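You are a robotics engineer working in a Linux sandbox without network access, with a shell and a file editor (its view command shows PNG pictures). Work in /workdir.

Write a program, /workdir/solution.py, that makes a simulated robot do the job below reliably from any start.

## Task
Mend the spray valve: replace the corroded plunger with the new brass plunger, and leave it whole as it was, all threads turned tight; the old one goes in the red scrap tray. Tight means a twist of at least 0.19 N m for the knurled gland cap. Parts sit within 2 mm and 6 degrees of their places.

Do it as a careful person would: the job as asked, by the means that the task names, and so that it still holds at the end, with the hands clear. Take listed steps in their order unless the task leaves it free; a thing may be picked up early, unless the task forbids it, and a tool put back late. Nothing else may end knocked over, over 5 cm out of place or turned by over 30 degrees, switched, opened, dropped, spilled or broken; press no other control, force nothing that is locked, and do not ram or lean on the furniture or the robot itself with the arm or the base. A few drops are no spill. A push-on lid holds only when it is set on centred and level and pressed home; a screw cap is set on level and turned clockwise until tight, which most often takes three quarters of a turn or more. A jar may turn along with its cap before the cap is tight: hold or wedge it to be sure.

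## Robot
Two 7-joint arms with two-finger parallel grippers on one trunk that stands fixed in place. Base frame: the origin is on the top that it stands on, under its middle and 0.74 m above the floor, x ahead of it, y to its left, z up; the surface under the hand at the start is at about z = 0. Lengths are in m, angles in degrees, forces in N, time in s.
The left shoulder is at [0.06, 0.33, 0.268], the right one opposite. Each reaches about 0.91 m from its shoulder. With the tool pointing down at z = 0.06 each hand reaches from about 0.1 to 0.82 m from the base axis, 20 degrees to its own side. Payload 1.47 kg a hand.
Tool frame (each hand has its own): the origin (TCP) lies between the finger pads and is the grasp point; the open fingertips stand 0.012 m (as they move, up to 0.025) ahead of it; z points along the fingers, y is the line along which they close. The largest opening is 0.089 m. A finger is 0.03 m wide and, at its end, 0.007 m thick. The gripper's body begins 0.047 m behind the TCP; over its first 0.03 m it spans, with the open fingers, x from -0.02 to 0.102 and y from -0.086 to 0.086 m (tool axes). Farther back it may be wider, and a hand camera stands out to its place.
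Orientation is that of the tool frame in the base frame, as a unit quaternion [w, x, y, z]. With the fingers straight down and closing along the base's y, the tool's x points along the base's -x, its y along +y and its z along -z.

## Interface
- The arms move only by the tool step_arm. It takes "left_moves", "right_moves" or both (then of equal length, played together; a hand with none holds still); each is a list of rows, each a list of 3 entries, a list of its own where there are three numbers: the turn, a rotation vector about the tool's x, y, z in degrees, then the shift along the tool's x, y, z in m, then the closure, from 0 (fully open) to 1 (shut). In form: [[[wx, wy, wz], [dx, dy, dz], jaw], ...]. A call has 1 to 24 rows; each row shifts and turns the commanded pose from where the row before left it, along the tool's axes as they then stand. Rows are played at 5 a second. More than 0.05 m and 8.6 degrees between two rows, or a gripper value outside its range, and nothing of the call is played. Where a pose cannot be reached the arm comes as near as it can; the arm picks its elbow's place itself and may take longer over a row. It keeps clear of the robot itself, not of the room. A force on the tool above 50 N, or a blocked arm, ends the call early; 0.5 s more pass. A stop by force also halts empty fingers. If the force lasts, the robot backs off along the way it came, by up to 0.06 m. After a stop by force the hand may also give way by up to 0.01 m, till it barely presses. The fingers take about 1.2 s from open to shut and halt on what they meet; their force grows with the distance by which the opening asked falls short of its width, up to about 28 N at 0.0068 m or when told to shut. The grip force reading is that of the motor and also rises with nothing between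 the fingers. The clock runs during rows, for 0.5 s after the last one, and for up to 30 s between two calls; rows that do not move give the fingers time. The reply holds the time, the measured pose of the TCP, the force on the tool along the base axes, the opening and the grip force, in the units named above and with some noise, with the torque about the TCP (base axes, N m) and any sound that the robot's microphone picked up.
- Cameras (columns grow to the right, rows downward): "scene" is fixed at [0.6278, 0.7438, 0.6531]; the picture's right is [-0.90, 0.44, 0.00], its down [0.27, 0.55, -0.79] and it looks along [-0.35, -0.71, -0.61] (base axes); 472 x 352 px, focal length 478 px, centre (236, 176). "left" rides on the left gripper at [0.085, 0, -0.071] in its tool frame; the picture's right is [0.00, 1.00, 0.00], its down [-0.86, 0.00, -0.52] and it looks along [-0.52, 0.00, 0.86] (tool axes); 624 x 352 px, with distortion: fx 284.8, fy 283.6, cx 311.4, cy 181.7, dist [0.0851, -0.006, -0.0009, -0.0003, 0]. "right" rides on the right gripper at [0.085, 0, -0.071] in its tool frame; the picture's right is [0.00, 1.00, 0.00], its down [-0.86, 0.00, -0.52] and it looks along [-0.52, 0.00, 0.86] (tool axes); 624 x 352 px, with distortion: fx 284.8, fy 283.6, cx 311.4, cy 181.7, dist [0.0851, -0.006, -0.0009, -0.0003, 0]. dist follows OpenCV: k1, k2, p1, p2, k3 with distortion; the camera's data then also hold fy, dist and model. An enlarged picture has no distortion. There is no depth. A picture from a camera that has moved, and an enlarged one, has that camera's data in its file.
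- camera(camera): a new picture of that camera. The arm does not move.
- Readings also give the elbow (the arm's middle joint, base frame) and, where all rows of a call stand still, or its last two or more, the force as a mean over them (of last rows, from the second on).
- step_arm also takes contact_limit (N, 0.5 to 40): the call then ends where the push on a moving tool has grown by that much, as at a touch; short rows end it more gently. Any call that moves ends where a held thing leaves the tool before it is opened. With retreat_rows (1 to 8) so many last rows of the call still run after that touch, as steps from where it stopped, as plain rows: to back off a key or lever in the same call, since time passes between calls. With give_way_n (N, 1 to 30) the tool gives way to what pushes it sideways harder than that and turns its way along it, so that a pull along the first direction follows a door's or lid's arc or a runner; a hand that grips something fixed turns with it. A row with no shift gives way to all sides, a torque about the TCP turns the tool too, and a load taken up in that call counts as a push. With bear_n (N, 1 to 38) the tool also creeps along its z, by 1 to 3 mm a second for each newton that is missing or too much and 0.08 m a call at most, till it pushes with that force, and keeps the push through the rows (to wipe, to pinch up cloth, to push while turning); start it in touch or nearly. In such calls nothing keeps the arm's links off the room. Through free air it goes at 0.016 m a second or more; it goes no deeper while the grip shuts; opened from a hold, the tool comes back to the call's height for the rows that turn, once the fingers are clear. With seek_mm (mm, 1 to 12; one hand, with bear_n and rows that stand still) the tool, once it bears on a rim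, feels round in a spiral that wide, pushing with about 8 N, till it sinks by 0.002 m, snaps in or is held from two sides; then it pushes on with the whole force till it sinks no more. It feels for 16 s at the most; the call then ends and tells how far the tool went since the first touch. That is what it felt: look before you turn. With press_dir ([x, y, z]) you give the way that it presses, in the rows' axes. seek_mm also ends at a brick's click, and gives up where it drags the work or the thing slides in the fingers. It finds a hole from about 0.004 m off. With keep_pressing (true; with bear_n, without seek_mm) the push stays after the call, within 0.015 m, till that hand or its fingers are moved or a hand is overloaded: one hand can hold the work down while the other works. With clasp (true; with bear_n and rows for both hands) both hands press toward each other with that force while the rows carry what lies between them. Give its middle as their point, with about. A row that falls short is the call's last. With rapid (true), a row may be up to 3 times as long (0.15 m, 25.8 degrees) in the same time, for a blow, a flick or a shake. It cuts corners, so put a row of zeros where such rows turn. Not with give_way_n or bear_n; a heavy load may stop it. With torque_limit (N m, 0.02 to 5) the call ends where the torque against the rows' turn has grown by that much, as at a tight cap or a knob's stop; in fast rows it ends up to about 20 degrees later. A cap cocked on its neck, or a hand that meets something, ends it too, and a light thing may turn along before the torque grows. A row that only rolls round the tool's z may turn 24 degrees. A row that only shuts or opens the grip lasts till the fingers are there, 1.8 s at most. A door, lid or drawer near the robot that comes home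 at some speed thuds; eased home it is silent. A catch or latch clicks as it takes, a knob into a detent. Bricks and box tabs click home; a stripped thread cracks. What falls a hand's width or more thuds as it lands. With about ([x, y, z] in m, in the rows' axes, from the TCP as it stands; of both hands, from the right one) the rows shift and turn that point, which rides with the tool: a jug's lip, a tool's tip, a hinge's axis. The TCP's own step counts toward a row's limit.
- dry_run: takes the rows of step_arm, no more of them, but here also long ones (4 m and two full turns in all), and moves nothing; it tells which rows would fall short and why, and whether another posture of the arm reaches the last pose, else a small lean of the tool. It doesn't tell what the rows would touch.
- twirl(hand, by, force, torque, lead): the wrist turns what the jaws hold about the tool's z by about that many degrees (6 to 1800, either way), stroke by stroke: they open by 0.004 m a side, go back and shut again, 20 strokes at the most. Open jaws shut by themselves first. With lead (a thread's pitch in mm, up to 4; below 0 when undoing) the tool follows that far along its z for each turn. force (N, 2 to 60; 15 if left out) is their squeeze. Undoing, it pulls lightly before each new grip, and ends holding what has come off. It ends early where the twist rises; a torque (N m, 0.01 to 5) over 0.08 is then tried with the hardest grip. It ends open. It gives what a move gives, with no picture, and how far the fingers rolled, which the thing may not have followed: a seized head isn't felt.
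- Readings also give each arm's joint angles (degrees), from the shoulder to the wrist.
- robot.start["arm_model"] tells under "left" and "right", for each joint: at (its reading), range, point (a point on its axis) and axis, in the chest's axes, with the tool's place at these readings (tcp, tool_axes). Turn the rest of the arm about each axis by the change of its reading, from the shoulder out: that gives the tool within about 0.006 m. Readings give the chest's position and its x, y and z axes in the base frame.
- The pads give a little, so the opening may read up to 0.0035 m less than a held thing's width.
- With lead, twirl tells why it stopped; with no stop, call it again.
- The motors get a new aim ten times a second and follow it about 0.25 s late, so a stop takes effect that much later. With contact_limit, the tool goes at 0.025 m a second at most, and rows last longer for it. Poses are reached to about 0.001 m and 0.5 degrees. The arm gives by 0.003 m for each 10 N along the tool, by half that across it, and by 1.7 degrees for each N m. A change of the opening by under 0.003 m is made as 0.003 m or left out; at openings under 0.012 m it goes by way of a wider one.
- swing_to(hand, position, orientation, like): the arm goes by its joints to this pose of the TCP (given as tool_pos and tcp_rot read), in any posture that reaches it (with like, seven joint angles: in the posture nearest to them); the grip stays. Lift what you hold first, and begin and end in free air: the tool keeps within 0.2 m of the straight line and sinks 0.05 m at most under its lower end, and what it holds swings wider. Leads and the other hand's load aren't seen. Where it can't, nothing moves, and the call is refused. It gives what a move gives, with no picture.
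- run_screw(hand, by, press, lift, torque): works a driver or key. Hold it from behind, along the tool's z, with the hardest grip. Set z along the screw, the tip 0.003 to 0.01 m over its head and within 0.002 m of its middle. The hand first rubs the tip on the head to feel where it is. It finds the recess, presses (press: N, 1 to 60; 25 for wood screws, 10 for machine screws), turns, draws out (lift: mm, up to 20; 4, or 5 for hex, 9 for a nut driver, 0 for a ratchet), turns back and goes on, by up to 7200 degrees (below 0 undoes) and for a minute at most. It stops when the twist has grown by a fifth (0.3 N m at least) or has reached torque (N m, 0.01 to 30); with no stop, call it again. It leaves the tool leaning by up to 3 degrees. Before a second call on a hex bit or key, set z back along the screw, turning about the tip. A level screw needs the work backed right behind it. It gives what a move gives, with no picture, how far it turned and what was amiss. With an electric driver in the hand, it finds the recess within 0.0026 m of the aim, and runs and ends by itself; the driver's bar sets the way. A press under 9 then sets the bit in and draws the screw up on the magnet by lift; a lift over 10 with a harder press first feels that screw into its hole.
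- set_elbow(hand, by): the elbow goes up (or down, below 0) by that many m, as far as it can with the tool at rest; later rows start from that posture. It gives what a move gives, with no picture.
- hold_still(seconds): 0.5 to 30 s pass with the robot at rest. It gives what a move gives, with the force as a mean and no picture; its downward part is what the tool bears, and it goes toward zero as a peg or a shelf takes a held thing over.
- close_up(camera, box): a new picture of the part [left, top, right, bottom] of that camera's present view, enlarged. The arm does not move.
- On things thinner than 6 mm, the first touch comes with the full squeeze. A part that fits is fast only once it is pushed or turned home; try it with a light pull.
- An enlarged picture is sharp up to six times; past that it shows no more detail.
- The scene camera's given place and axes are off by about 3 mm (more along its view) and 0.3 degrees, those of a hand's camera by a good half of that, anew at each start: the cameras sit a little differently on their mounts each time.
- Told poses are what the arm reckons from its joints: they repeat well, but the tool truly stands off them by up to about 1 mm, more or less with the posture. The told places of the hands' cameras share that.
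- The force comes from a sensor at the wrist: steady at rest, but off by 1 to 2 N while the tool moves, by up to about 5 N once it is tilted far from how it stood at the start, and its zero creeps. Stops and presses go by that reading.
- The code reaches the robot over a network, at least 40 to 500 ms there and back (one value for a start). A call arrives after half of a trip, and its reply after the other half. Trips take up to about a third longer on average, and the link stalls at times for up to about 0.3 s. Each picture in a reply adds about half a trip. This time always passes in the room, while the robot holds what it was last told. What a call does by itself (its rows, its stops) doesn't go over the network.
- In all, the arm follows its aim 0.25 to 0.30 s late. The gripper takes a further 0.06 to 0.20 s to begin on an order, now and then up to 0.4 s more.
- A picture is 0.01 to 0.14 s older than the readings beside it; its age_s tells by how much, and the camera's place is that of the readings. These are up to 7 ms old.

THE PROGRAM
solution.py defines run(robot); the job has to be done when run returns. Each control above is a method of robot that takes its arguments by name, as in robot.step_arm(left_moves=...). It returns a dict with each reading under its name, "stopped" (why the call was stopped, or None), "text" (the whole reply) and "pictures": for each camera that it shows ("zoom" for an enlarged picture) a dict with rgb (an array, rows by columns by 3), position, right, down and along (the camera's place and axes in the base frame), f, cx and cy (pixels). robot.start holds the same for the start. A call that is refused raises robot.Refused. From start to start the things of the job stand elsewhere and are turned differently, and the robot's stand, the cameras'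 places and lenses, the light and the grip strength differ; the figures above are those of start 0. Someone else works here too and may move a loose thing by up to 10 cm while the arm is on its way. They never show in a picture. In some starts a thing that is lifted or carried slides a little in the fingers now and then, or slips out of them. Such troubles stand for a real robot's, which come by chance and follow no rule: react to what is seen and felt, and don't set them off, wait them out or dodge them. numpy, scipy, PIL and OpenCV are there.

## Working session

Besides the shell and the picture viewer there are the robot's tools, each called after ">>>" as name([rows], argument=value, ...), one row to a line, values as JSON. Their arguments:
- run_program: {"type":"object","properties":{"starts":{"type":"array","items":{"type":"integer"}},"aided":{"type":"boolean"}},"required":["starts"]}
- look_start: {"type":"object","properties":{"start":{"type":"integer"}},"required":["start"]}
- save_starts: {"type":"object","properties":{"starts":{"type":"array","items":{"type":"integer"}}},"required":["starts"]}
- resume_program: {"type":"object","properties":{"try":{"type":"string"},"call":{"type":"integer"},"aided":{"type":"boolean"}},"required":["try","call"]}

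Start 0 reads:
clock: 0.0
left_tool_pos: [0.3064, 0.2439, 0.3999]
left_tcp_rot: [0.0, 0.0, 1.0, 0.0]
left_force: [0.0, 0.0, 0.0]
left_torque: [0.0, 0.0, 0.0]
left_opening: 0.0889
left_gripper_force: 0.0
left_joint angles: [56.5, -43.9, -20.5, 121.7, -14.3, 100.0, -141.1]
left_elbow: [-0.0169, 0.4799, 0.513]
right_tool_pos: [0.3918, 0.0052, 0.3806]
right_tcp_rot: [0.0, -0.002, 1.0, 0.001]
right_force: [0.0, 0.0, 0.0]
right_torque: [0.0, 0.0, 0.0]
right_opening: 0.0889
right_gripper_force: 0.1
right_joint angles: [38.9, -0.4, 6.4, 92.3, 0.1, 88.0, -134.9]
right_elbow: [0.095, -0.294, 0.5609]
chest position: [0.0001, -0.0, 0.268]
chest axes: [[1.0, 0.0004, 0.0], [-0.0004, 1.0, 0.0], [0.0, 0.0, 1.0]]
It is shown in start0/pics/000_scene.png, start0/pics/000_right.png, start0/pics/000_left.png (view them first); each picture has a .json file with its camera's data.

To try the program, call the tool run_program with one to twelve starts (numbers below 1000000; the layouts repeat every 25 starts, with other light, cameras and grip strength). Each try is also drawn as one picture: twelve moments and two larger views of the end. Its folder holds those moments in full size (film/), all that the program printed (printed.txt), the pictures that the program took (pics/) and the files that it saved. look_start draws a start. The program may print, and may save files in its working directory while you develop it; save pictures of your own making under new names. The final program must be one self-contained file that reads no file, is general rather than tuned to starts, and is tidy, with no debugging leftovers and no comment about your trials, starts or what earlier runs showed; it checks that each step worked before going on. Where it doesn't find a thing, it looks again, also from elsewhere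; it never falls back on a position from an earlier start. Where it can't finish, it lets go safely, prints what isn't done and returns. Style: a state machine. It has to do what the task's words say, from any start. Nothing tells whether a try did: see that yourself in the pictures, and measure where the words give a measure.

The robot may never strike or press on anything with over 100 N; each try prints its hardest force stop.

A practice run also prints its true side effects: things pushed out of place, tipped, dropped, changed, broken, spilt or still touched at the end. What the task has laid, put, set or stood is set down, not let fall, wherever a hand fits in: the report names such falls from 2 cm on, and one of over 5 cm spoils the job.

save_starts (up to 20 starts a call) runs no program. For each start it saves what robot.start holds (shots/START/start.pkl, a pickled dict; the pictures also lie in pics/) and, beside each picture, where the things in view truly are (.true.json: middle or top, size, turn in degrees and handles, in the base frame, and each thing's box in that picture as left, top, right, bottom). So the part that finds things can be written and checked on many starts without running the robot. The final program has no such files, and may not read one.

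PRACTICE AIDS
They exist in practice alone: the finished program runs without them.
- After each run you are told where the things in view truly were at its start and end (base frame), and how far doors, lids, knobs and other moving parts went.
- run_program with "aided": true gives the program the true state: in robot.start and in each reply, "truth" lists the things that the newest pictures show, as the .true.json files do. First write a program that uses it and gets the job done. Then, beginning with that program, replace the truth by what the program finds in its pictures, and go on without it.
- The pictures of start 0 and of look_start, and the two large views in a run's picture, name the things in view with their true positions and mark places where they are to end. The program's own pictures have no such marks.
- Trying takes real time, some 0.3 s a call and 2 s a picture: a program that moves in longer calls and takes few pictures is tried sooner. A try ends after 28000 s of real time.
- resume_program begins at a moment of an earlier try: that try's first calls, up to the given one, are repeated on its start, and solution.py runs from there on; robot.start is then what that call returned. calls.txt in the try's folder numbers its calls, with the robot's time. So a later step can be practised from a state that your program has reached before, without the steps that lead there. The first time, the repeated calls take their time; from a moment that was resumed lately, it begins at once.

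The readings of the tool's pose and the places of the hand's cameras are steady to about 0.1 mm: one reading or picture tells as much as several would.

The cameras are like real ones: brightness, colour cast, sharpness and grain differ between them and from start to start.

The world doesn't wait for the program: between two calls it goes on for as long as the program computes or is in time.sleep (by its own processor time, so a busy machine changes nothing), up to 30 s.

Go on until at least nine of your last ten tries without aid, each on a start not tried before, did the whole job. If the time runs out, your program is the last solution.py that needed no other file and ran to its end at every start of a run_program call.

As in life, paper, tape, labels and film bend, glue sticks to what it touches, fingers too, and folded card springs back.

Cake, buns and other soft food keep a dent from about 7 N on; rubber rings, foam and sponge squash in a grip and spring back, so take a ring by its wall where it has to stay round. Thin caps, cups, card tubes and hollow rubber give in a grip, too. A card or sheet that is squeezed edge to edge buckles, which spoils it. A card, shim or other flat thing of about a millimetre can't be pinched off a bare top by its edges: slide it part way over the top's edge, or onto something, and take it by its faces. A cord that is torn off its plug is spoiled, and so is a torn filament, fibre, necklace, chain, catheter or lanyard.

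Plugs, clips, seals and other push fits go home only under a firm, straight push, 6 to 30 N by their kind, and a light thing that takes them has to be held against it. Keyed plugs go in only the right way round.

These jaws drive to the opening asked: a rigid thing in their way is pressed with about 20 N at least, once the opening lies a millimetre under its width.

```bash
cd /workdir; ls -laR . | head -50; cat start0/pics/*.json; nproc; free -g; python3 -c "import numpy, scipy, cv2, PIL; print(numpy.__version__, scipy.__version__, cv2.__version__, PIL.__version__)"; python3 --version
```

```text
.:
total 16
drwxr-xr-x  4 agent agent 4096 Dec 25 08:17 .
drwxr-xr-x 22 root  root  4096 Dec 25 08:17 ..
drwxr-xr-x  2 agent agent 4096 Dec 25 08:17 pics
drwxr-xr-x  3 agent agent 4096 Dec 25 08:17 start0

./pics:
total 8
drwxr-xr-x 2 agent agent 4096 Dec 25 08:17 .
drwxr-xr-x 4 agent agent 4096 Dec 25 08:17 ..

./start0:
total 12
drwxr-xr-x 3 agent agent 4096 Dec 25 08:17 .
drwxr-xr-x 4 agent agent 4096 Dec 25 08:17 ..
drwxr-xr-x 2 agent agent 4096 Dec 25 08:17 pics

./start0/pics:
total 868
drwxr-xr-x 2 agent agent   4096 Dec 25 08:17 .
drwxr-xr-x 3 agent agent   4096 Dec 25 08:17 ..
-rw-r--r-- 1 agent agent    271 Jan  1  1970 000_left.json
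-rw-r--r-- 1 agent agent 260923 Jan  1  1970 000_left.png
-rw-r--r-- 1 agent agent    273 Jan  1  1970 000_right.json
-rw-r--r-- 1 agent agent 336318 Jan  1  1970 000_right.png
-rw-r--r-- 1 agent agent    198 Jan  1  1970 000_scene.json
-rw-r--r-- 1 agent agent 263697 Jan  1  1970 000_scene.png
{"position": [0.2206, 0.2444, 0.4701], "right": [0.0, 1.0, -0.001], "down": [0.8552, 0.0005, 0.5183], "along": [0.5183, -0.0008, -0.8552], "f": 284.8, "cx": 311.4, "cy": 181.7, "fy": 283.6, "dist": [0.0851, -0.006, -0.0009, -0.0003, 0], "model": "radial", "age_s": 0.097}{"position": [0.3063, 0.0045, 0.451], "right": [-0.0024, 1.0, 0.0004], "down": [0.8555, 0.0019, 0.5178], "along": [0.5178, 0.0016, -0.8555], "f": 284.8, "cx": 311.4, "cy": 181.7, "fy": 283.6, "dist": [0.0851, -0.006, -0.0009, -0.0003, 0], "model": "radial", "age_s": 0.106}{"position": [0.6278, 0.7438, 0.6531], "right": [-0.8979, 0.4403, 0.0], "down": [0.2681, 0.5466, -0.7933], "along": [-0.3493, -0.7123, -0.6088], "f": 478.0, "cx": 236.0, "cy": 176.0, "age_s": 0.104}2
               total        used        free      shared  buff/cache   available
Mem:               3           0           3           0           0           3
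Swap:              0           0           0
2.3.5 1.16.1 4.12.0 12.3.0
Python 3.13.15
```

View /workdir/start0/pics/000_scene.png

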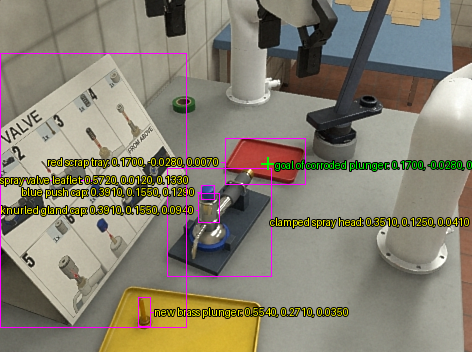

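View /workdir/start0/pics/000_right.png

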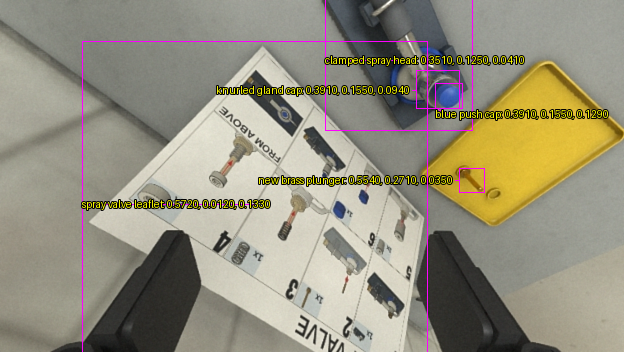

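View /workdir/start0/pics/000_left.png

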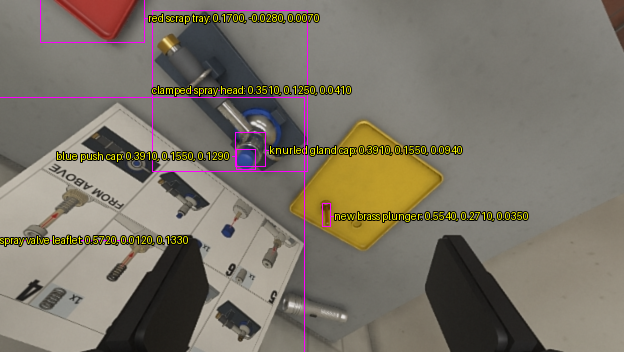

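>>> save_starts(starts=[0,1,2,3,4,5,6,7,8,9,10,11,12,13,14,15,16,17,18,19])

```text
shots/0: start.pkl, pics/000_scene.true.json, pics/000_right.true.json, pics/000_left.true.json
shots/1: start.pkl, pics/000_scene.true.json, pics/000_right.true.json, pics/000_left.true.json
shots/2: start.pkl, pics/000_scene.true.json, pics/000_right.true.json, pics/000_left.true.json
shots/3: start.pkl, pics/000_scene.true.json, pics/000_right.true.json, pics/000_left.true.json
shots/4: start.pkl, pics/000_scene.true.json, pics/000_right.true.json, pics/000_left.true.json
shots/5: start.pkl, pics/000_scene.true.json, pics/000_right.true.json, pics/000_left.true.json
shots/6: start.pkl, pics/000_scene.true.json, pics/000_right.true.json, pics/000_left.true.json
shots/7: start.pkl, pics/000_scene.true.json, pics/000_right.true.json, pics/000_left.true.json
shots/8: start.pkl, pics/000_scene.true.json, pics/000_right.true.json, pics/000_left.true.json
shots/9: start.pkl, pics/000_scene.true.json, pics/000_right.true.json, pics/000_left.true.json
shots/10: start.pkl, pics/000_scene.true.json, pics/000_right.true.json, pics/000_left.true.json
shots/11: start.pkl, pics/000_scene.true.json, pics/000_right.true.json, pics/000_left.true.json
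shots/12: start.pkl, pics/000_scene.true.json, pics/000_right.true.json, pics/000_left.true.json
shots/13: start.pkl, pics/000_scene.true.json, pics/000_right.true.json, pics/000_left.true.json
shots/14: start.pkl, pics/000_scene.true.json, pics/000_right.true.json, pics/000_left.true.json
shots/15: start.pkl, pics/000_scene.true.json, pics/000_right.true.json, pics/000_left.true.json
shots/16: start.pkl, pics/000_scene.true.json, pics/000_right.true.json, pics/000_left.true.json
shots/17: start.pkl, pics/000_scene.true.json, pics/000_right.true.json, pics/000_left.true.json
shots/18: start.pkl, pics/000_scene.true.json, pics/000_right.true.json, pics/000_left.true.json
shots/19: start.pkl, pics/000_scene.true.json, pics/000_right.true.json, pics/000_left.true.json
```

>>> save_starts(starts=[20,21,22,23,24])

```text
shots/20: start.pkl, pics/000_scene.true.json, pics/000_right.true.json, pics/000_left.true.json
shots/21: start.pkl, pics/000_scene.true.json, pics/000_right.true.json, pics/000_left.true.json
shots/22: start.pkl, pics/000_scene.true.json, pics/000_right.true.json, pics/000_left.true.json
shots/23: start.pkl, pics/000_scene.true.json, pics/000_right.true.json, pics/000_left.true.json
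shots/24: start.pkl, pics/000_scene.true.json, pics/000_right.true.json, pics/000_left.true.json
```

```bash
cd /workdir; ls -R shots/0; for c in scene left right; do cat shots/0/pics/000_$c.true.json; echo; done; python3 -c "
import pickle
d=pickle.load(open('shots/0/start.pkl','rb'))
for k,v in d.items():
    if k=='pictures':
        for c,p in v.items(): print(c,{a:(b if a!='rgb' else b.shape) for a,b in p.items()})
    else: print(k,repr(v))
"
```

```text
shots/0:
pics
start.pkl

shots/0/pics:
000_left.json
000_left.png
000_left.true.json
000_right.json
000_right.png
000_right.true.json
000_scene.json
000_scene.png
000_scene.true.json
{"time_s": 0.0, "things": [{"name": "clamped spray head", "centre": [0.351, 0.125, 0.041], "size": [0.23, 0.104, 0.082], "yaw": -143.0, "tilt": 0, "foot_top_z": [0.0, 0.082], "box": [167, 168, 271, 276]}, {"name": "new brass plunger", "centre": [0.554, 0.271, 0.035], "size": [0.016, 0.016, 0.062], "yaw": -125.0, "tilt": 0, "foot_top_z": [0.004, 0.066], "box": [138, 297, 150, 326]}, {"name": "blue push cap", "centre": [0.391, 0.155, 0.129], "size": [0.022, 0.022, 0.018], "yaw": -143.0, "tilt": 0, "foot_top_z": [0.12, 0.138], "box": [201, 185, 214, 199]}, {"name": "knurled gland cap", "centre": [0.391, 0.155, 0.094], "size": [0.036, 0.036, 0.044], "yaw": -143.0, "tilt": 0, "foot_top_z": [0.072, 0.116], "box": [198, 193, 219, 222]}, {"name": "valve scrap", "top": [0.17, -0.028, 0.004], "size": [0.124, 0.154], "yaw": -135.0}, {"name": "spray valve leaflet", "centre": [0.572, 0.012, 0.133], "size": [0.42, 0.193, 0.265], "yaw": -136.0, "tilt": 0, "foot_top_z": [0.0, 0.265], "box": [0, 53, 186, 327]}, {"name": "red scrap tray", "centre": [0.17, -0.028, 0.007], "size": [0.13, 0.16, 0.014], "yaw": -135.0, "tilt": 0, "foot_top_z": [0.0, 0.014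], "box": [225, 138, 305, 184]}]}
{"time_s": 0.0, "things": [{"name": "clamped spray head", "centre": [0.351, 0.125, 0.041], "size": [0.23, 0.104, 0.082], "yaw": -143.0, "tilt": 0, "foot_top_z": [0.0, 0.082], "box": [152, 10, 307, 171]}, {"name": "new brass plunger", "centre": [0.554, 0.271, 0.035], "size": [0.016, 0.016, 0.062], "yaw": -125.0, "tilt": 0, "foot_top_z": [0.004, 0.066], "box": [322, 203, 330, 226]}, {"name": "blue push cap", "centre": [0.391, 0.155, 0.129], "size": [0.022, 0.022, 0.018], "yaw": -143.0, "tilt": 0, "foot_top_z": [0.12, 0.138], "box": [236, 149, 255, 169]}, {"name": "knurled gland cap", "centre": [0.391, 0.155, 0.094], "size": [0.036, 0.036, 0.044], "yaw": -143.0, "tilt": 0, "foot_top_z": [0.072, 0.116], "box": [235, 132, 265, 166]}, {"name": "valve scrap", "top": [0.17, -0.028, 0.004], "size": [0.124, 0.154], "yaw": -135.0}, {"name": "spray valve leaflet", "centre": [0.572, 0.012, 0.133], "size": [0.42, 0.193, 0.265], "yaw": -136.0, "tilt": 0, "foot_top_z": [0.0, 0.265], "box": [-43, 97, 304, 379]}, {"name": "red scrap tray", "centre": [0.17, -0.028, 0.007], "size": [0.13, 0.16, 0.014], "yaw": -135.0, "tilt": 0, "foot_top_z": [0.0, 0.014], "box": [40, -11, 144, 42]}]}
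{"time_s": 0.0, "things": [{"name": "clamped spray head", "centre": [0.351, 0.125, 0.041], "size": [0.23, 0.104, 0.082], "yaw": -143.0, "tilt": 0, "foot_top_z": [0.0, 0.082], "box": [325, -5, 472, 130]}, {"name": "new brass plunger", "centre": [0.554, 0.271, 0.035], "size": [0.016, 0.016, 0.062], "yaw": -125.0, "tilt": 0, "foot_top_z": [0.004, 0.066], "box": [459, 168, 484, 192]}, {"name": "blue push cap", "centre": [0.391, 0.155, 0.129], "size": [0.022, 0.022, 0.018], "yaw": -143.0, "tilt": 0, "foot_top_z": [0.12, 0.138], "box": [435, 83, 462, 108]}, {"name": "knurled gland cap", "centre": [0.391, 0.155, 0.094], "size": [0.036, 0.036, 0.044], "yaw": -143.0, "tilt": 0, "foot_top_z": [0.072, 0.116], "box": [416, 70, 459, 108]}, {"name": "valve scrap", "top": [0.17, -0.028, 0.004], "size": [0.124, 0.154], "yaw": -135.0}, {"name": "spray valve leaflet", "centre": [0.572, 0.012, 0.133], "size": [0.42, 0.193, 0.265], "yaw": -136.0, "tilt": 0, "foot_top_z": [0.0, 0.265], "box": [82, 41, 427, 371]}, {"name": "red scrap tray", "centre": [0.17, -0.028, 0.007], "size": [0.13, 0.16, 0.014], "yaw": -135.0, "tilt": 0, "foot_top_z": [0.0, 0.014]}]}
stopped None
text 'clock: 0.0\nleft_tool_pos: [0.3064, 0.2439, 0.3999]\nleft_tcp_rot: [0.0, 0.0, 1.0, 0.0]\nleft_force: [0.0, 0.0, 0.0]\nleft_torque: [0.0, 0.0, 0.0]\nleft_opening: 0.0889\nleft_gripper_force: 0.0\nleft_joint angles: [56.5, -43.9, -20.5, 121.7, -14.3, 100.0, -141.1]\nleft_elbow: [-0.0169, 0.4799, 0.513]\nright_tool_pos: [0.3918, 0.0052, 0.3806]\nright_tcp_rot: [0.0, -0.002, 1.0, 0.001]\nright_force: [0.0, 0.0, 0.0]\nright_torque: [0.0, 0.0, 0.0]\nright_opening: 0.0889\nright_gripper_force: 0.1\nright_joint angles: [38.9, -0.4, 6.4, 92.3, 0.1, 88.0, -134.9]\nright_elbow: [0.095, -0.294, 0.5609]\nchest position: [0.0001, -0.0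, 0.268]\nchest axes: [[1.0, 0.0004, 0.0], [-0.0004, 1.0, 0.0], [0.0, 0.0, 1.0]]'
clock 0.0
left_tool_pos [0.3064, 0.2439, 0.3999]
left_tcp_rot [0.0, 0.0, 1.0, 0.0]
left_force [0.0, 0.0, 0.0]
left_torque [0.0, 0.0, 0.0]
left_opening 0.0889
left_gripper_force 0.0
left_joint angles [56.5, -43.9, -20.5, 121.7, -14.3, 100.0, -141.1]
left_elbow [-0.0169, 0.4799, 0.513]
right_tool_pos [0.3918, 0.0052, 0.3806]
right_tcp_rot [0.0, -0.002, 1.0, 0.001]
right_force [0.0, 0.0, 0.0]
right_torque [0.0, 0.0, 0.0]
right_opening 0.0889
right_gripper_force 0.1
right_joint angles [38.9, -0.4, 6.4, 92.3, 0.1, 88.0, -134.9]
right_elbow [0.095, -0.294, 0.5609]
chest position [0.0001, -0.0, 0.268]
chest axes [[1.0, 0.0004, 0.0], [-0.0004, 1.0, 0.0], [0.0, 0.0, 1.0]]
scene {'position': array([0.6278, 0.7438, 0.6531]), 'right': array([-0.8979,  0.4403,  0.    ]), 'down': array([ 0.2681,  0.5466, -0.7933]), 'along': array([-0.3493, -0.7123, -0.6088]), 'f': 478.0, 'cx': 236.0, 'cy': 176.0, 'age_s': 0.104, 'rgb': (352, 472, 3)}
right {'position': array([0.3063, 0.0045, 0.451 ]), 'right': array([-2.4e-03,  1.0e+00,  4.0e-04]), 'down': array([0.8555, 0.0019, 0.5178]), 'along': array([ 0.5178,  0.0016, -0.8555]), 'f': 284.8, 'cx': 311.4, 'cy': 181.7, 'fy': 283.6, 'dist': array([ 0.0851, -0.006 , -0.0009, -0.0003,  0.    ]), 'model': 'radial', 'age_s': 0.106, 'rgb': (352, 624, 3)}
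left {'position': array([0.2206, 0.2444, 0.4701]), 'right': array([ 0.   ,  1.   , -0.001]), 'down': array([8.552e-01, 5.000e-04, 5.183e-01]), 'along': array([ 5.183e-01, -8.000e-04, -8.552e-01]), 'f': 284.8, 'cx': 311.4, 'cy': 181.7, 'fy': 283.6, 'dist': array([ 0.0851, -0.006 , -0.0009, -0.0003,  0.    ]), 'model': 'radial', 'age_s': 0.097, 'rgb': (352, 624, 3)}
arm_model {'left': {'at': [56.52, -43.9, -20.53, 121.68, -14.3, 100.01, -141.11], 'range': [[-175.0, 175.0], [-116.0, 118.0], [-175.0, 175.0], [-3.0, 181.0], [-175.0, 175.0], [-95.0, 178.0], [-175.0, 175.0]], 'point': [[0.06, 0.33, 0.0], [0.06, 0.33, 0.0], [-0.0521, 0.4995, 0.2112], [-0.0172, 0.4801, 0.2452], [0.2472, 0.2915, 0.3789], [0.2472, 0.2915, 0.3789], [0.3064, 0.2438, 0.2819]], 'axis': [[0.0, 0.0, -1.0], [0.834, 0.5517, 0.0], [0.3826, -0.5783, -0.7205], [0.6416, 0.7275, -0.2432], [-0.7667, 0.6179, -0.1742], [0.6275, 0.7786, 0.0], [-0.0002, 0.0002, 1.0]], 'slides': [False, False, False, False, False, False, False], 'tcp': [0.3065, 0.2438, 0.1321], 'tool_axes': [[-1.0, -0.0003, -0.0002], [-0.0003, 1.0, -0.0002], [0.0002, -0.0002, -1.0]]}, 'right': {'at': [38.85, -0.41, 6.37, 92.33, 0.09, 88.03, -134.95], 'range': [[-175.0, 175.0], [-116.0, 118.0], [-175.0, 175.0], [-3.0, 181.0], [-175.0, 175.0], [-95.0, 178.0], [-175.0, 175.0]], 'point': [[0.06, -0.33, 0.0], [0.06, -0.33, 0.0], [0.0584, -0.3313, 0.293], [0.0954, -0.294, 0.2934], [0.3383, -0.0492, 0.3593], [0.3383, -0.0492, 0.3593], [0.3918, 0.0049, 0.2624]], 'axis': [[0.0, 0.0, 1.0], [-0.6273, 0.7788, 0.0], [-0.0055, -0.0044, 1.0], [-0.7098, 0.7044, -0.0008], [0.704, 0.7094, -0.0337], [-0.7098, 0.7044, 0.0007], [-0.0001, 0.001, -1.0]], 'slides': [False, False, False, False, False, False, False], 'tcp': [0.3918, 0.005, 0.1126], 'tool_axes': [[-1.0, -0.0029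, 0.0001], [-0.0029, 1.0, 0.001], [-0.0001, 0.001, -1.0]]}}
```

```bash
cd /workdir; cat > lst.py <<'E'
import json,pickle,numpy as np
for s in range(25):
    T={}
    for c in ['scene','left','right']:
        for t in json.load(open(f'shots/{s}/pics/000_{c}.true.json'))['things']:
            T.setdefault(t['name'],t).setdefault('cams',[]).append(c[0])
    d=pickle.load(open(f'shots/{s}/start.pkl','rb'))
    print(s,d['left_tool_pos'],d['right_tool_pos'],d['pictures']['scene']['position'],d['pictures']['scene']['along'],d['chest position'])
    for n,t in sorted(T.items()):
        if n=='valve scrap':continue
        print('    ',n,t.get('centre',t.get('top')),t['size'],t['yaw'],t.get('tilt'),''.join(t['cams']))
E
python3 lst.py
python3 -c "
from PIL import Image
for c,w,n in [('scene',472,4),('left',624,3),('right',624,3)]:
  for k in range(2):
    im=Image.new('RGB',(w*n,352*(12//n)))
    for i in range(12):
        im.paste(Image.open(f'shots/{k*12+i}/pics/000_{c}.png'),(w*(i%n),352*(i//n)))
    im.save(f'/tmp/m_{c}{k}.png')
"
```

```text
0 [0.3064, 0.2439, 0.3999] [0.3918, 0.0052, 0.3806] [0.6278 0.7438 0.6531] [-0.3493 -0.7123 -0.6088] [0.0001, -0.0, 0.268]
     blue push cap [0.391, 0.155, 0.129] [0.022, 0.022, 0.018] -143.0 0 slr
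     clamped spray head [0.351, 0.125, 0.041] [0.23, 0.104, 0.082] -143.0 0 slr
     knurled gland cap [0.391, 0.155, 0.094] [0.036, 0.036, 0.044] -143.0 0 slr
     new brass plunger [0.554, 0.271, 0.035] [0.016, 0.016, 0.062] -125.0 0 slr
     red scrap tray [0.17, -0.028, 0.007] [0.13, 0.16, 0.014] -135.0 0 slr
     spray valve leaflet [0.572, 0.012, 0.133] [0.42, 0.193, 0.265] -136.0 0 slr
1 [0.3952, 0.3882, 0.3454] [0.3901, -0.0379, 0.333] [0.6594 0.7328 0.6184] [-0.4013 -0.7074 -0.5818] [-0.0002, 0.0001, 0.268]
     blue push cap [0.392, 0.138, 0.129] [0.022, 0.022, 0.018] -149.0 0 slr
     clamped spray head [0.349, 0.112, 0.041] [0.23, 0.104, 0.082] -149.0 0 slr
     knurled gland cap [0.392, 0.138, 0.094] [0.036, 0.036, 0.044] -149.0 0 slr
     new brass plunger [0.534, 0.298, 0.035] [0.016, 0.016, 0.062] -123.0 0 slr
     red scrap tray [0.17, -0.028, 0.007] [0.13, 0.16, 0.014] -135.0 0 slr
     spray valve leaflet [0.534, -0.007, 0.133] [0.42, 0.193, 0.265] -136.0 0 slr
     yellow parts tray [0.501, 0.367, 0.007] [0.2, 0.23, 0.014] -123.0 0 slr
2 [0.4001, 0.4534, 0.3536] [0.3895, 0.037, 0.3167] [0.2558 0.3938 0.9746] [ 0.1059 -0.3337 -0.9367] [-0.0, 0.0001, 0.2679]
     blue push cap [0.327, 0.162, 0.129] [0.022, 0.022, 0.018] -170.0 0 slr
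     clamped spray head [0.278, 0.154, 0.041] [0.23, 0.104, 0.082] -170.0 0 slr
     knurled gland cap [0.327, 0.162, 0.094] [0.036, 0.036, 0.044] -170.0 0 slr
     new brass plunger [0.479, 0.282, 0.035] [0.016, 0.016, 0.062] -167.0 0 slr
     red scrap tray [0.17, -0.028, 0.007] [0.13, 0.16, 0.014] -135.0 0 slr
     spray valve leaflet [0.548, -0.012, 0.133] [0.42, 0.193, 0.265] -134.0 0 slr
     yellow parts tray [0.503, 0.355, 0.007] [0.2, 0.23, 0.014] -167.0 0 slr
3 [0.3628, 0.3549, 0.3306] [0.4585, -0.0582, 0.3619] [-0.3352 -0.1699  0.5966] [ 0.7507  0.3568 -0.556 ] [-0.0002, 0.0, 0.268]
     blue push cap [0.379, 0.125, 0.129] [0.022, 0.022, 0.018] -175.0 0 slr
     clamped spray head [0.329, 0.121, 0.041] [0.23, 0.104, 0.082] -175.0 0 slr
     knurled gland cap [0.379, 0.125, 0.094] [0.036, 0.036, 0.044] -175.0 0 slr
     new brass plunger [0.476, 0.306, 0.035] [0.016, 0.016, 0.062] -140.0 0 slr
     spray valve leaflet [0.592, 0.032, 0.133] [0.42, 0.193, 0.265] -135.0 0 slr
     yellow parts tray [0.465, 0.381, 0.007] [0.2, 0.23, 0.014] -140.0 0 slr
4 [0.3185, 0.0328, 0.3974] [0.3914, -0.4418, 0.3114] [ 0.1116 -0.8571  0.5957] [ 0.2605  0.8056 -0.532 ] [0.0, 0.0, 0.2681]
     blue push cap [0.412, -0.085, 0.129] [0.022, 0.022, 0.018] -99.0 0 slr
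     clamped spray head [0.404, -0.135, 0.041] [0.23, 0.104, 0.082] -99.0 0 slr
     insulating tape [0.62, -0.52, 0.01] [0.062, 0.062, 0.019] -90.0 0 slr
     knurled gland cap [0.412, -0.085, 0.094] [0.036, 0.036, 0.044] -99.0 0 slr
     new brass plunger [0.416, 0.086, 0.035] [0.016, 0.016, 0.062] -101.0 0 slr
     red scrap tray [0.34, -0.35, 0.007] [0.13, 0.16, 0.014] -90.0 0 slr
     spray valve leaflet [0.605, -0.079, 0.133] [0.42, 0.193, 0.265] -90.0 0 slr
     yellow parts tray [0.36, 0.138, 0.007] [0.2, 0.23, 0.014] -101.0 0 slr
5 [0.4595, 0.4211, 0.3994] [0.4629, 0.0073, 0.3224] [0.1159 0.2712 0.9843] [ 0.2458 -0.2161 -0.9449] [0.0, -0.0001, 0.2681]
     blue push cap [0.362, 0.153, 0.129] [0.022, 0.022, 0.018] -106.0 0 slr
     clamped spray head [0.348, 0.105, 0.041] [0.23, 0.104, 0.082] -106.0 0 slr
     knurled gland cap [0.362, 0.153, 0.094] [0.036, 0.036, 0.044] -106.0 0 slr
     new brass plunger [0.515, 0.231, 0.035] [0.016, 0.016, 0.062] -133.0 0 slr
     red scrap tray [0.17, -0.028, 0.007] [0.13, 0.16, 0.014] -135.0 0 slr
     spray valve leaflet [0.55, -0.009, 0.133] [0.42, 0.193, 0.265] -136.0 0 slr
     yellow parts tray [0.495, 0.304, 0.007] [0.2, 0.23, 0.014] -133.0 0 slr
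6 [0.3791, 0.3175, 0.3532] [0.4625, -0.0189, 0.3411] [0.0664 0.2165 0.9644] [ 0.2633 -0.1096 -0.9585] [0.0, 0.0001, 0.268]
     blue push cap [0.361, 0.157, 0.129] [0.022, 0.022, 0.018] -124.0 0 slr
     clamped spray head [0.332, 0.115, 0.041] [0.23, 0.104, 0.082] -124.0 0 slr
     knurled gland cap [0.361, 0.157, 0.094] [0.036, 0.036, 0.044] -124.0 0 slr
     new brass plunger [0.52, 0.307, 0.035] [0.016, 0.016, 0.062] -115.0 0 slr
     red scrap tray [0.17, -0.028, 0.007] [0.13, 0.16, 0.014] -135.0 0 slr
     spray valve leaflet [0.53, -0.004, 0.133] [0.42, 0.193, 0.265] -138.0 0 slr
     yellow parts tray [0.477, 0.37, 0.007] [0.2, 0.23, 0.014] -115.0 0 slr
7 [0.3916, -0.0165, 0.3786] [0.4182, -0.4017, 0.33] [-0.2599 -1.1629  0.4112] [ 0.5354  0.8162 -0.2174] [-0.0003, -0.0, 0.2681]
     blue push cap [0.416, -0.12, 0.129] [0.022, 0.022, 0.018] -93.0 0 slr
     clamped spray head [0.414, -0.17, 0.041] [0.23, 0.104, 0.082] -93.0 0 slr
     insulating tape [0.62, -0.57, 0.01] [0.062, 0.062, 0.019] -90.0 0 slr
     knurled gland cap [0.416, -0.12, 0.094] [0.036, 0.036, 0.044] -93.0 0 slr
     new brass plunger [0.44, 0.089, 0.035] [0.016, 0.016, 0.062] -84.0 0 slr
     red scrap tray [0.34, -0.4, 0.007] [0.13, 0.16, 0.014] -90.0 0 slr
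     spray valve leaflet [0.609, -0.15, 0.133] [0.42, 0.193, 0.265] -90.0 0 slr
     yellow parts tray [0.371, 0.121, 0.007] [0.2, 0.23, 0.014] -84.0 0 slr
8 [0.4242, 0.4035, 0.4049] [0.389, 0.0438, 0.3529] [-0.0086  0.1441  0.9523] [ 0.3165  0.0276 -0.9482] [-0.0001, -0.0, 0.268]
     blue push cap [0.343, 0.183, 0.129] [0.022, 0.022, 0.018] -144.0 0 slr
     clamped spray head [0.302, 0.154, 0.041] [0.23, 0.104, 0.082] -144.0 0 slr
     knurled gland cap [0.343, 0.183, 0.094] [0.036, 0.036, 0.044] -144.0 0 slr
     new brass plunger [0.487, 0.303, 0.035] [0.016, 0.016, 0.062] -130.0 0 slr
     red scrap tray [0.17, -0.028, 0.007] [0.13, 0.16, 0.014] -135.0 0 slr
     spray valve leaflet [0.57, 0.039, 0.133] [0.42, 0.193, 0.265] -127.0 0 slr
     yellow parts tray [0.462, 0.376, 0.007] [0.2, 0.23, 0.014] -130.0 0 slr
9 [0.3287, 0.4024, 0.4078] [0.3908, -0.0247, 0.4106] [0.4944 0.7824 0.6686] [-0.2211 -0.7484 -0.6253] [-0.0002, 0.0002, 0.268]
     blue push cap [0.336, 0.177, 0.129] [0.022, 0.022, 0.018] -121.0 0 slr
     clamped spray head [0.311, 0.134, 0.041] [0.23, 0.104, 0.082] -121.0 0 slr
     knurled gland cap [0.336, 0.177, 0.094] [0.036, 0.036, 0.044] -121.0 0 slr
     new brass plunger [0.516, 0.304, 0.035] [0.016, 0.016, 0.062] -119.0 0 slr
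     spray valve leaflet [0.558, 0.067, 0.133] [0.42, 0.193, 0.265] -130.0 0 slr
     yellow parts tray [0.478, 0.371, 0.007] [0.2, 0.23, 0.014] -119.0 0 slr
10 [0.3759, 0.2705, 0.3221] [0.39, -0.0351, 0.3097] [0.5278 0.7006 0.765 ] [-0.2428 -0.6368 -0.7318] [0.0, 0.0001, 0.2678]
     blue push cap [0.383, 0.145, 0.129] [0.022, 0.022, 0.018] -128.0 0 slr
     clamped spray head [0.353, 0.105, 0.041] [0.23, 0.104, 0.082] -128.0 0 slr
     knurled gland cap [0.383, 0.145, 0.094] [0.036, 0.036, 0.044] -128.0 0 slr
     new brass plunger [0.509, 0.289, 0.035] [0.016, 0.016, 0.062] -138.0 0 slr
     red scrap tray [0.17, -0.028, 0.007] [0.13, 0.16, 0.014] -135.0 0 slr
     spray valve leaflet [0.589, 0.055, 0.133] [0.42, 0.193, 0.265] -130.0 0 slr
     yellow parts tray [0.496, 0.364, 0.007] [0.2, 0.23, 0.014] -138.0 0 slr
11 [0.391, -0.0325, 0.3278] [0.3621, -0.5285, 0.3246] [-0.1604  0.3074  0.5887] [ 0.5463 -0.6534 -0.524 ] [0.0, -0.0001, 0.2679]
     blue push cap [0.29, -0.19, 0.129] [0.022, 0.022, 0.018] -91.0 0 slr
     clamped spray head [0.289, -0.24, 0.041] [0.23, 0.104, 0.082] -91.0 0 slr
     insulating tape [0.57, -0.62, 0.01] [0.062, 0.062, 0.019] -90.0 0 slr
     knurled gland cap [0.29, -0.19, 0.094] [0.036, 0.036, 0.044] -91.0 0 slr
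     new brass plunger [0.249, -0.011, 0.035] [0.016, 0.016, 0.062] -115.0 0 slr
     red scrap tray [0.29, -0.45, 0.007] [0.13, 0.16, 0.014] -90.0 0 slr
     spray valve leaflet [0.525, -0.189, 0.133] [0.42, 0.193, 0.265] -93.0 0 slr
     torch [0.58, 0.24, 0.022] [0.167, 0.044, 0.044] -70.0 0 slr
     yellow parts tray [0.207, 0.053, 0.007] [0.2, 0.23, 0.014] -115.0 0 slr
12 [0.3195, -0.0233, 0.4166] [0.3931, -0.5062, 0.3186] [-0.1672 -0.0207  1.2979] [ 0.3727 -0.0874 -0.9238] [-0.0002, -0.0, 0.2681]
     blue push cap [0.251, -0.141, 0.129] [0.022, 0.022, 0.018] -60.0 0 slr
     clamped spray head [0.276, -0.185, 0.041] [0.23, 0.104, 0.082] -60.0 0 slr
     insulating tape [0.62, -0.57, 0.01] [0.062, 0.062, 0.019] -90.0 0 slr
     knurled gland cap [0.251, -0.141, 0.094] [0.036, 0.036, 0.044] -60.0 0 slr
     new brass plunger [0.426, 0.087, 0.035] [0.016, 0.016, 0.062] -74.0 0 slr
     red scrap tray [0.34, -0.4, 0.007] [0.13, 0.16, 0.014] -90.0 0 slr
     yellow parts tray [0.353, 0.107, 0.007] [0.2, 0.23, 0.014] -74.0 0 slr
13 [0.3327, 0.2061, 0.3954] [0.3893, -0.0428, 0.3364] [-0.1918  0.1569  0.8426] [ 0.5742 -0.0415 -0.8177] [-0.0, -0.0001, 0.2681]
     blue push cap [0.373, 0.088, 0.129] [0.022, 0.022, 0.018] 161.0 0 slr
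     clamped spray head [0.325, 0.104, 0.041] [0.23, 0.104, 0.082] 161.0 0 slr
     knurled gland cap [0.373, 0.088, 0.094] [0.036, 0.036, 0.044] 161.0 0 slr
     new brass plunger [0.501, 0.27, 0.035] [0.016, 0.016, 0.062] -131.0 0 slr
     red scrap tray [0.17, -0.028, 0.007] [0.13, 0.16, 0.014] -135.0 0 slr
     spray valve leaflet [0.542, -0.021, 0.133] [0.42, 0.193, 0.265] -135.0 0 slr
     yellow parts tray [0.478, 0.343, 0.007] [0.2, 0.23, 0.014] -131.0 0 slr
14 [0.4251, 0.479, 0.3076] [0.4613, 0.0257, 0.3104] [-0.495   0.0913  0.6391] [ 0.8162  0.0255 -0.5772] [-0.0001, -0.0001, 0.268]
     blue push cap [0.207, 0.155, 0.129] [0.022, 0.022, 0.018] -117.0 0 slr
     clamped spray head [0.184, 0.11, 0.041] [0.23, 0.104, 0.082] -117.0 0 slr
     knurled gland cap [0.207, 0.155, 0.094] [0.036, 0.036, 0.044] -117.0 0 slr
     new brass plunger [0.4, 0.195, 0.035] [0.016, 0.016, 0.062] -136.0 0 slr
     spray valve leaflet [0.502, 0.009, 0.133] [0.42, 0.193, 0.265] -142.0 0 slr
     yellow parts tray [0.384, 0.269, 0.007] [0.2, 0.23, 0.014] -136.0 0 slr
15 [0.3535, 0.464, 0.4048] [0.3169, 0.0482, 0.3692] [0.0306 0.0155 0.9934] [ 0.2232  0.1303 -0.966 ] [0.0003, -0.0001, 0.268]
     blue push cap [0.268, 0.223, 0.129] [0.022, 0.022, 0.018] -125.0 0 slr
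     clamped spray head [0.24, 0.182, 0.041] [0.23, 0.104, 0.082] -125.0 0 slr
     knurled gland cap [0.268, 0.223, 0.094] [0.036, 0.036, 0.044] -125.0 0 slr
     new brass plunger [0.342, 0.433, 0.035] [0.016, 0.016, 0.062] -85.0 0 slr
     red scrap tray [0.29, -0.05, 0.007] [0.13, 0.16, 0.014] -90.0 0 slr
     spray valve leaflet [0.535, 0.182, 0.133] [0.42, 0.193, 0.265] -85.0 0 slr
     yellow parts tray [0.274, 0.468, 0.007] [0.2, 0.23, 0.014] -85.0 0 slr
16 [0.4621, -0.0085, 0.3618] [0.3742, -0.3959, 0.3754] [ 0.129  -0.0775  0.9952] [ 0.1991 -0.0783 -0.9768] [-0.0001, 0.0, 0.268]
     blue push cap [0.295, -0.139, 0.129] [0.022, 0.022, 0.018] -59.0 0 slr
     clamped spray head [0.321, -0.181, 0.041] [0.23, 0.104, 0.082] -59.0 0 slr
     knurled gland cap [0.295, -0.139, 0.094] [0.036, 0.036, 0.044] -59.0 0 slr
     new brass plunger [0.436, 0.096, 0.035] [0.016, 0.016, 0.062] -81.0 0 slr
     red scrap tray [0.34, -0.4, 0.007] [0.13, 0.16, 0.014] -90.0 0 slr
     spray valve leaflet [0.609, -0.15, 0.133] [0.42, 0.193, 0.265] -90.0 0 slr
     yellow parts tray [0.366, 0.125, 0.007] [0.2, 0.23, 0.014] -81.0 0 slr
17 [0.3916, -0.0007, 0.4151] [0.4054, -0.4867, 0.4092] [ 0.1297 -0.0951  0.9824] [ 0.2143 -0.1879 -0.9585] [-0.0001, -0.0001, 0.2679]
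     blue push cap [0.403, -0.166, 0.129] [0.022, 0.022, 0.018] -147.0 0 slr
     clamped spray head [0.361, -0.194, 0.041] [0.23, 0.104, 0.082] -147.0 0 slr
     knurled gland cap [0.403, -0.166, 0.094] [0.036, 0.036, 0.044] -147.0 0 slr
     new brass plunger [0.435, 0.041, 0.035] [0.016, 0.016, 0.062] -84.0 0 slr
     red scrap tray [0.34, -0.4, 0.007] [0.13, 0.16, 0.014] -90.0 0 slr
     spray valve leaflet [0.609, -0.15, 0.133] [0.42, 0.193, 0.265] -90.0 0 slr
     yellow parts tray [0.366, 0.074, 0.007] [0.2, 0.23, 0.014] -84.0 0 slr
18 [0.4066, 0.367, 0.3072] [0.4557, -0.0801, 0.3933] [0.0765 0.2545 0.9582] [ 0.3587 -0.2146 -0.9084] [0.0001, 0.0, 0.2681]
     blue push cap [0.403, 0.125, 0.129] [0.022, 0.022, 0.018] -134.0 0 slr
     clamped spray head [0.369, 0.089, 0.041] [0.23, 0.104, 0.082] -134.0 0 slr
     knurled gland cap [0.403, 0.125, 0.094] [0.036, 0.036, 0.044] -134.0 0 slr
     new brass plunger [0.518, 0.302, 0.035] [0.016, 0.016, 0.062] -118.0 0 slr
     spray valve leaflet [0.566, 0.025, 0.133] [0.42, 0.193, 0.265] -137.0 0 slr
     yellow parts tray [0.479, 0.368, 0.007] [0.2, 0.23, 0.014] -118.0 0 slr
19 [0.345, 0.3086, 0.3758] [0.5143, -0.0113, 0.3205] [0.4433 0.7482 0.6902] [-0.154  -0.7438 -0.6504] [0.0001, 0.0, 0.268]
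     blue push cap [0.398, 0.138, 0.129] [0.022, 0.022, 0.018] -152.0 0 slr
     clamped spray head [0.354, 0.115, 0.041] [0.23, 0.104, 0.082] -152.0 0 slr
     knurled gland cap [0.398, 0.138, 0.094] [0.036, 0.036, 0.044] -152.0 0 slr
     new brass plunger [0.489, 0.283, 0.035] [0.016, 0.016, 0.062] -141.0 0 slr
     spray valve leaflet [0.572, 0.023, 0.133] [0.42, 0.193, 0.265] -136.0 0 slr
     yellow parts tray [0.479, 0.359, 0.007] [0.2, 0.23, 0.014] -141.0 0 slr
20 [0.4624, -0.0204, 0.3617] [0.3111, -0.4307, 0.4031] [-0.1013  0.3109  1.1132] [ 0.4165 -0.4611 -0.7835] [-0.0, 0.0002, 0.2678]
     blue push cap [0.378, -0.193, 0.129] [0.022, 0.022, 0.018] -78.0 0 slr
     clamped spray head [0.388, -0.242, 0.041] [0.23, 0.104, 0.082] -78.0 0 slr
     knurled gland cap [0.378, -0.193, 0.094] [0.036, 0.036, 0.044] -78.0 0 slr
     new brass plunger [0.414, 0.008, 0.035] [0.016, 0.016, 0.062] -84.0 0 slr
     red scrap tray [0.34, -0.45, 0.007] [0.13, 0.16, 0.014] -90.0 0 slr
     spray valve leaflet [0.584, -0.235, 0.133] [0.42, 0.193, 0.265] -90.0 0 slr
     yellow parts tray [0.345, 0.04, 0.007] [0.2, 0.23, 0.014] -84.0 0 slr
21 [0.1941, 0.7073, 0.3745] [0.4626, 0.0186, 0.3484] [-0.2766 -0.3132  0.7497] [ 0.5457  0.4939 -0.6769] [0.0002, -0.0001, 0.2681]
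     blue push cap [0.193, 0.166, 0.129] [0.022, 0.022, 0.018] -92.0 0 slr
     clamped spray head [0.191, 0.116, 0.041] [0.23, 0.104, 0.082] -92.0 0 slr
     insulating tape [0.52, -0.27, 0.01] [0.062, 0.062, 0.019] -90.0 0 slr
     knurled gland cap [0.193, 0.166, 0.094] [0.036, 0.036, 0.044] -92.0 0 slr
     new brass plunger [0.311, 0.342, 0.035] [0.016, 0.016, 0.062] -94.0 0 slr
     red scrap tray [0.24, -0.1, 0.007] [0.13, 0.16, 0.014] -90.0 0 slr
     spray valve leaflet [0.496, 0.076, 0.133] [0.42, 0.193, 0.265] -89.0 0 slr
22 [0.3191, -0.0266, 0.389] [0.3724, -0.4885, 0.3723] [-0.0448  0.1999  0.7992] [ 0.5257 -0.4732 -0.7069] [-0.0001, -0.0, 0.268]
     blue push cap [0.354, -0.14, 0.129] [0.022, 0.022, 0.018] -63.0 0 slr
     clamped spray head [0.377, -0.184, 0.041] [0.23, 0.104, 0.082] -63.0 0 slr
     insulating tape [0.62, -0.57, 0.01] [0.062, 0.062, 0.019] -90.0 0 slr
     knurled gland cap [0.354, -0.14, 0.094] [0.036, 0.036, 0.044] -63.0 0 slr
     new brass plunger [0.425, 0.072, 0.035] [0.016, 0.016, 0.062] -98.0 0 slr
     red scrap tray [0.34, -0.4, 0.007] [0.13, 0.16, 0.014] -90.0 0 slr
     spray valve leaflet [0.609, -0.15, 0.133] [0.42, 0.193, 0.265] -90.0 0 slr
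     yellow parts tray [0.366, 0.121, 0.007] [0.2, 0.23, 0.014] -98.0 0 slr
23 [0.4221, 0.4076, 0.3942] [0.4631, 0.0002, 0.3452] [0.6717 0.7169 0.6164] [-0.4216 -0.6988 -0.5779] [-0.0001, -0.0, 0.2681]
     blue push cap [0.371, 0.155, 0.129] [0.022, 0.022, 0.018] -139.0 0 slr
     clamped spray head [0.334, 0.122, 0.041] [0.23, 0.104, 0.082] -139.0 0 slr
     knurled gland cap [0.371, 0.155, 0.094] [0.036, 0.036, 0.044] -139.0 0 slr
     new brass plunger [0.504, 0.29, 0.035] [0.016, 0.016, 0.062] -144.0 0 slr
     spray valve leaflet [0.53, 0.006, 0.133] [0.42, 0.193, 0.265] -145.0 0 slr
     yellow parts tray [0.498, 0.366, 0.007] [0.2, 0.23, 0.014] -144.0 0 slr
24 [0.3909, -0.0222, 0.4014] [0.3472, -0.5314, 0.3162] [-0.0536 -0.0862  1.0036] [ 0.3403 -0.0343 -0.9397] [0.0002, 0.0001, 0.268]
     blue push cap [0.233, -0.088, 0.129] [0.022, 0.022, 0.018] -70.0 0 slr
     clamped spray head [0.251, -0.135, 0.041] [0.23, 0.104, 0.082] -70.0 0 slr
     insulating tape [0.62, -0.52, 0.01] [0.062, 0.062, 0.019] -90.0 0 slr
     knurled gland cap [0.233, -0.088, 0.094] [0.036, 0.036, 0.044] -70.0 0 slr
     new brass plunger [0.435, 0.118, 0.035] [0.016, 0.016, 0.062] -79.0 0 slr
     red scrap tray [0.34, -0.35, 0.007] [0.13, 0.16, 0.014] -90.0 0 slr
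     spray valve leaflet [0.609, -0.1, 0.133] [0.42, 0.193, 0.265] -90.0 0 slr
     yellow parts tray [0.364, 0.145, 0.007] [0.2, 0.23, 0.014] -79.0 0 slr
```

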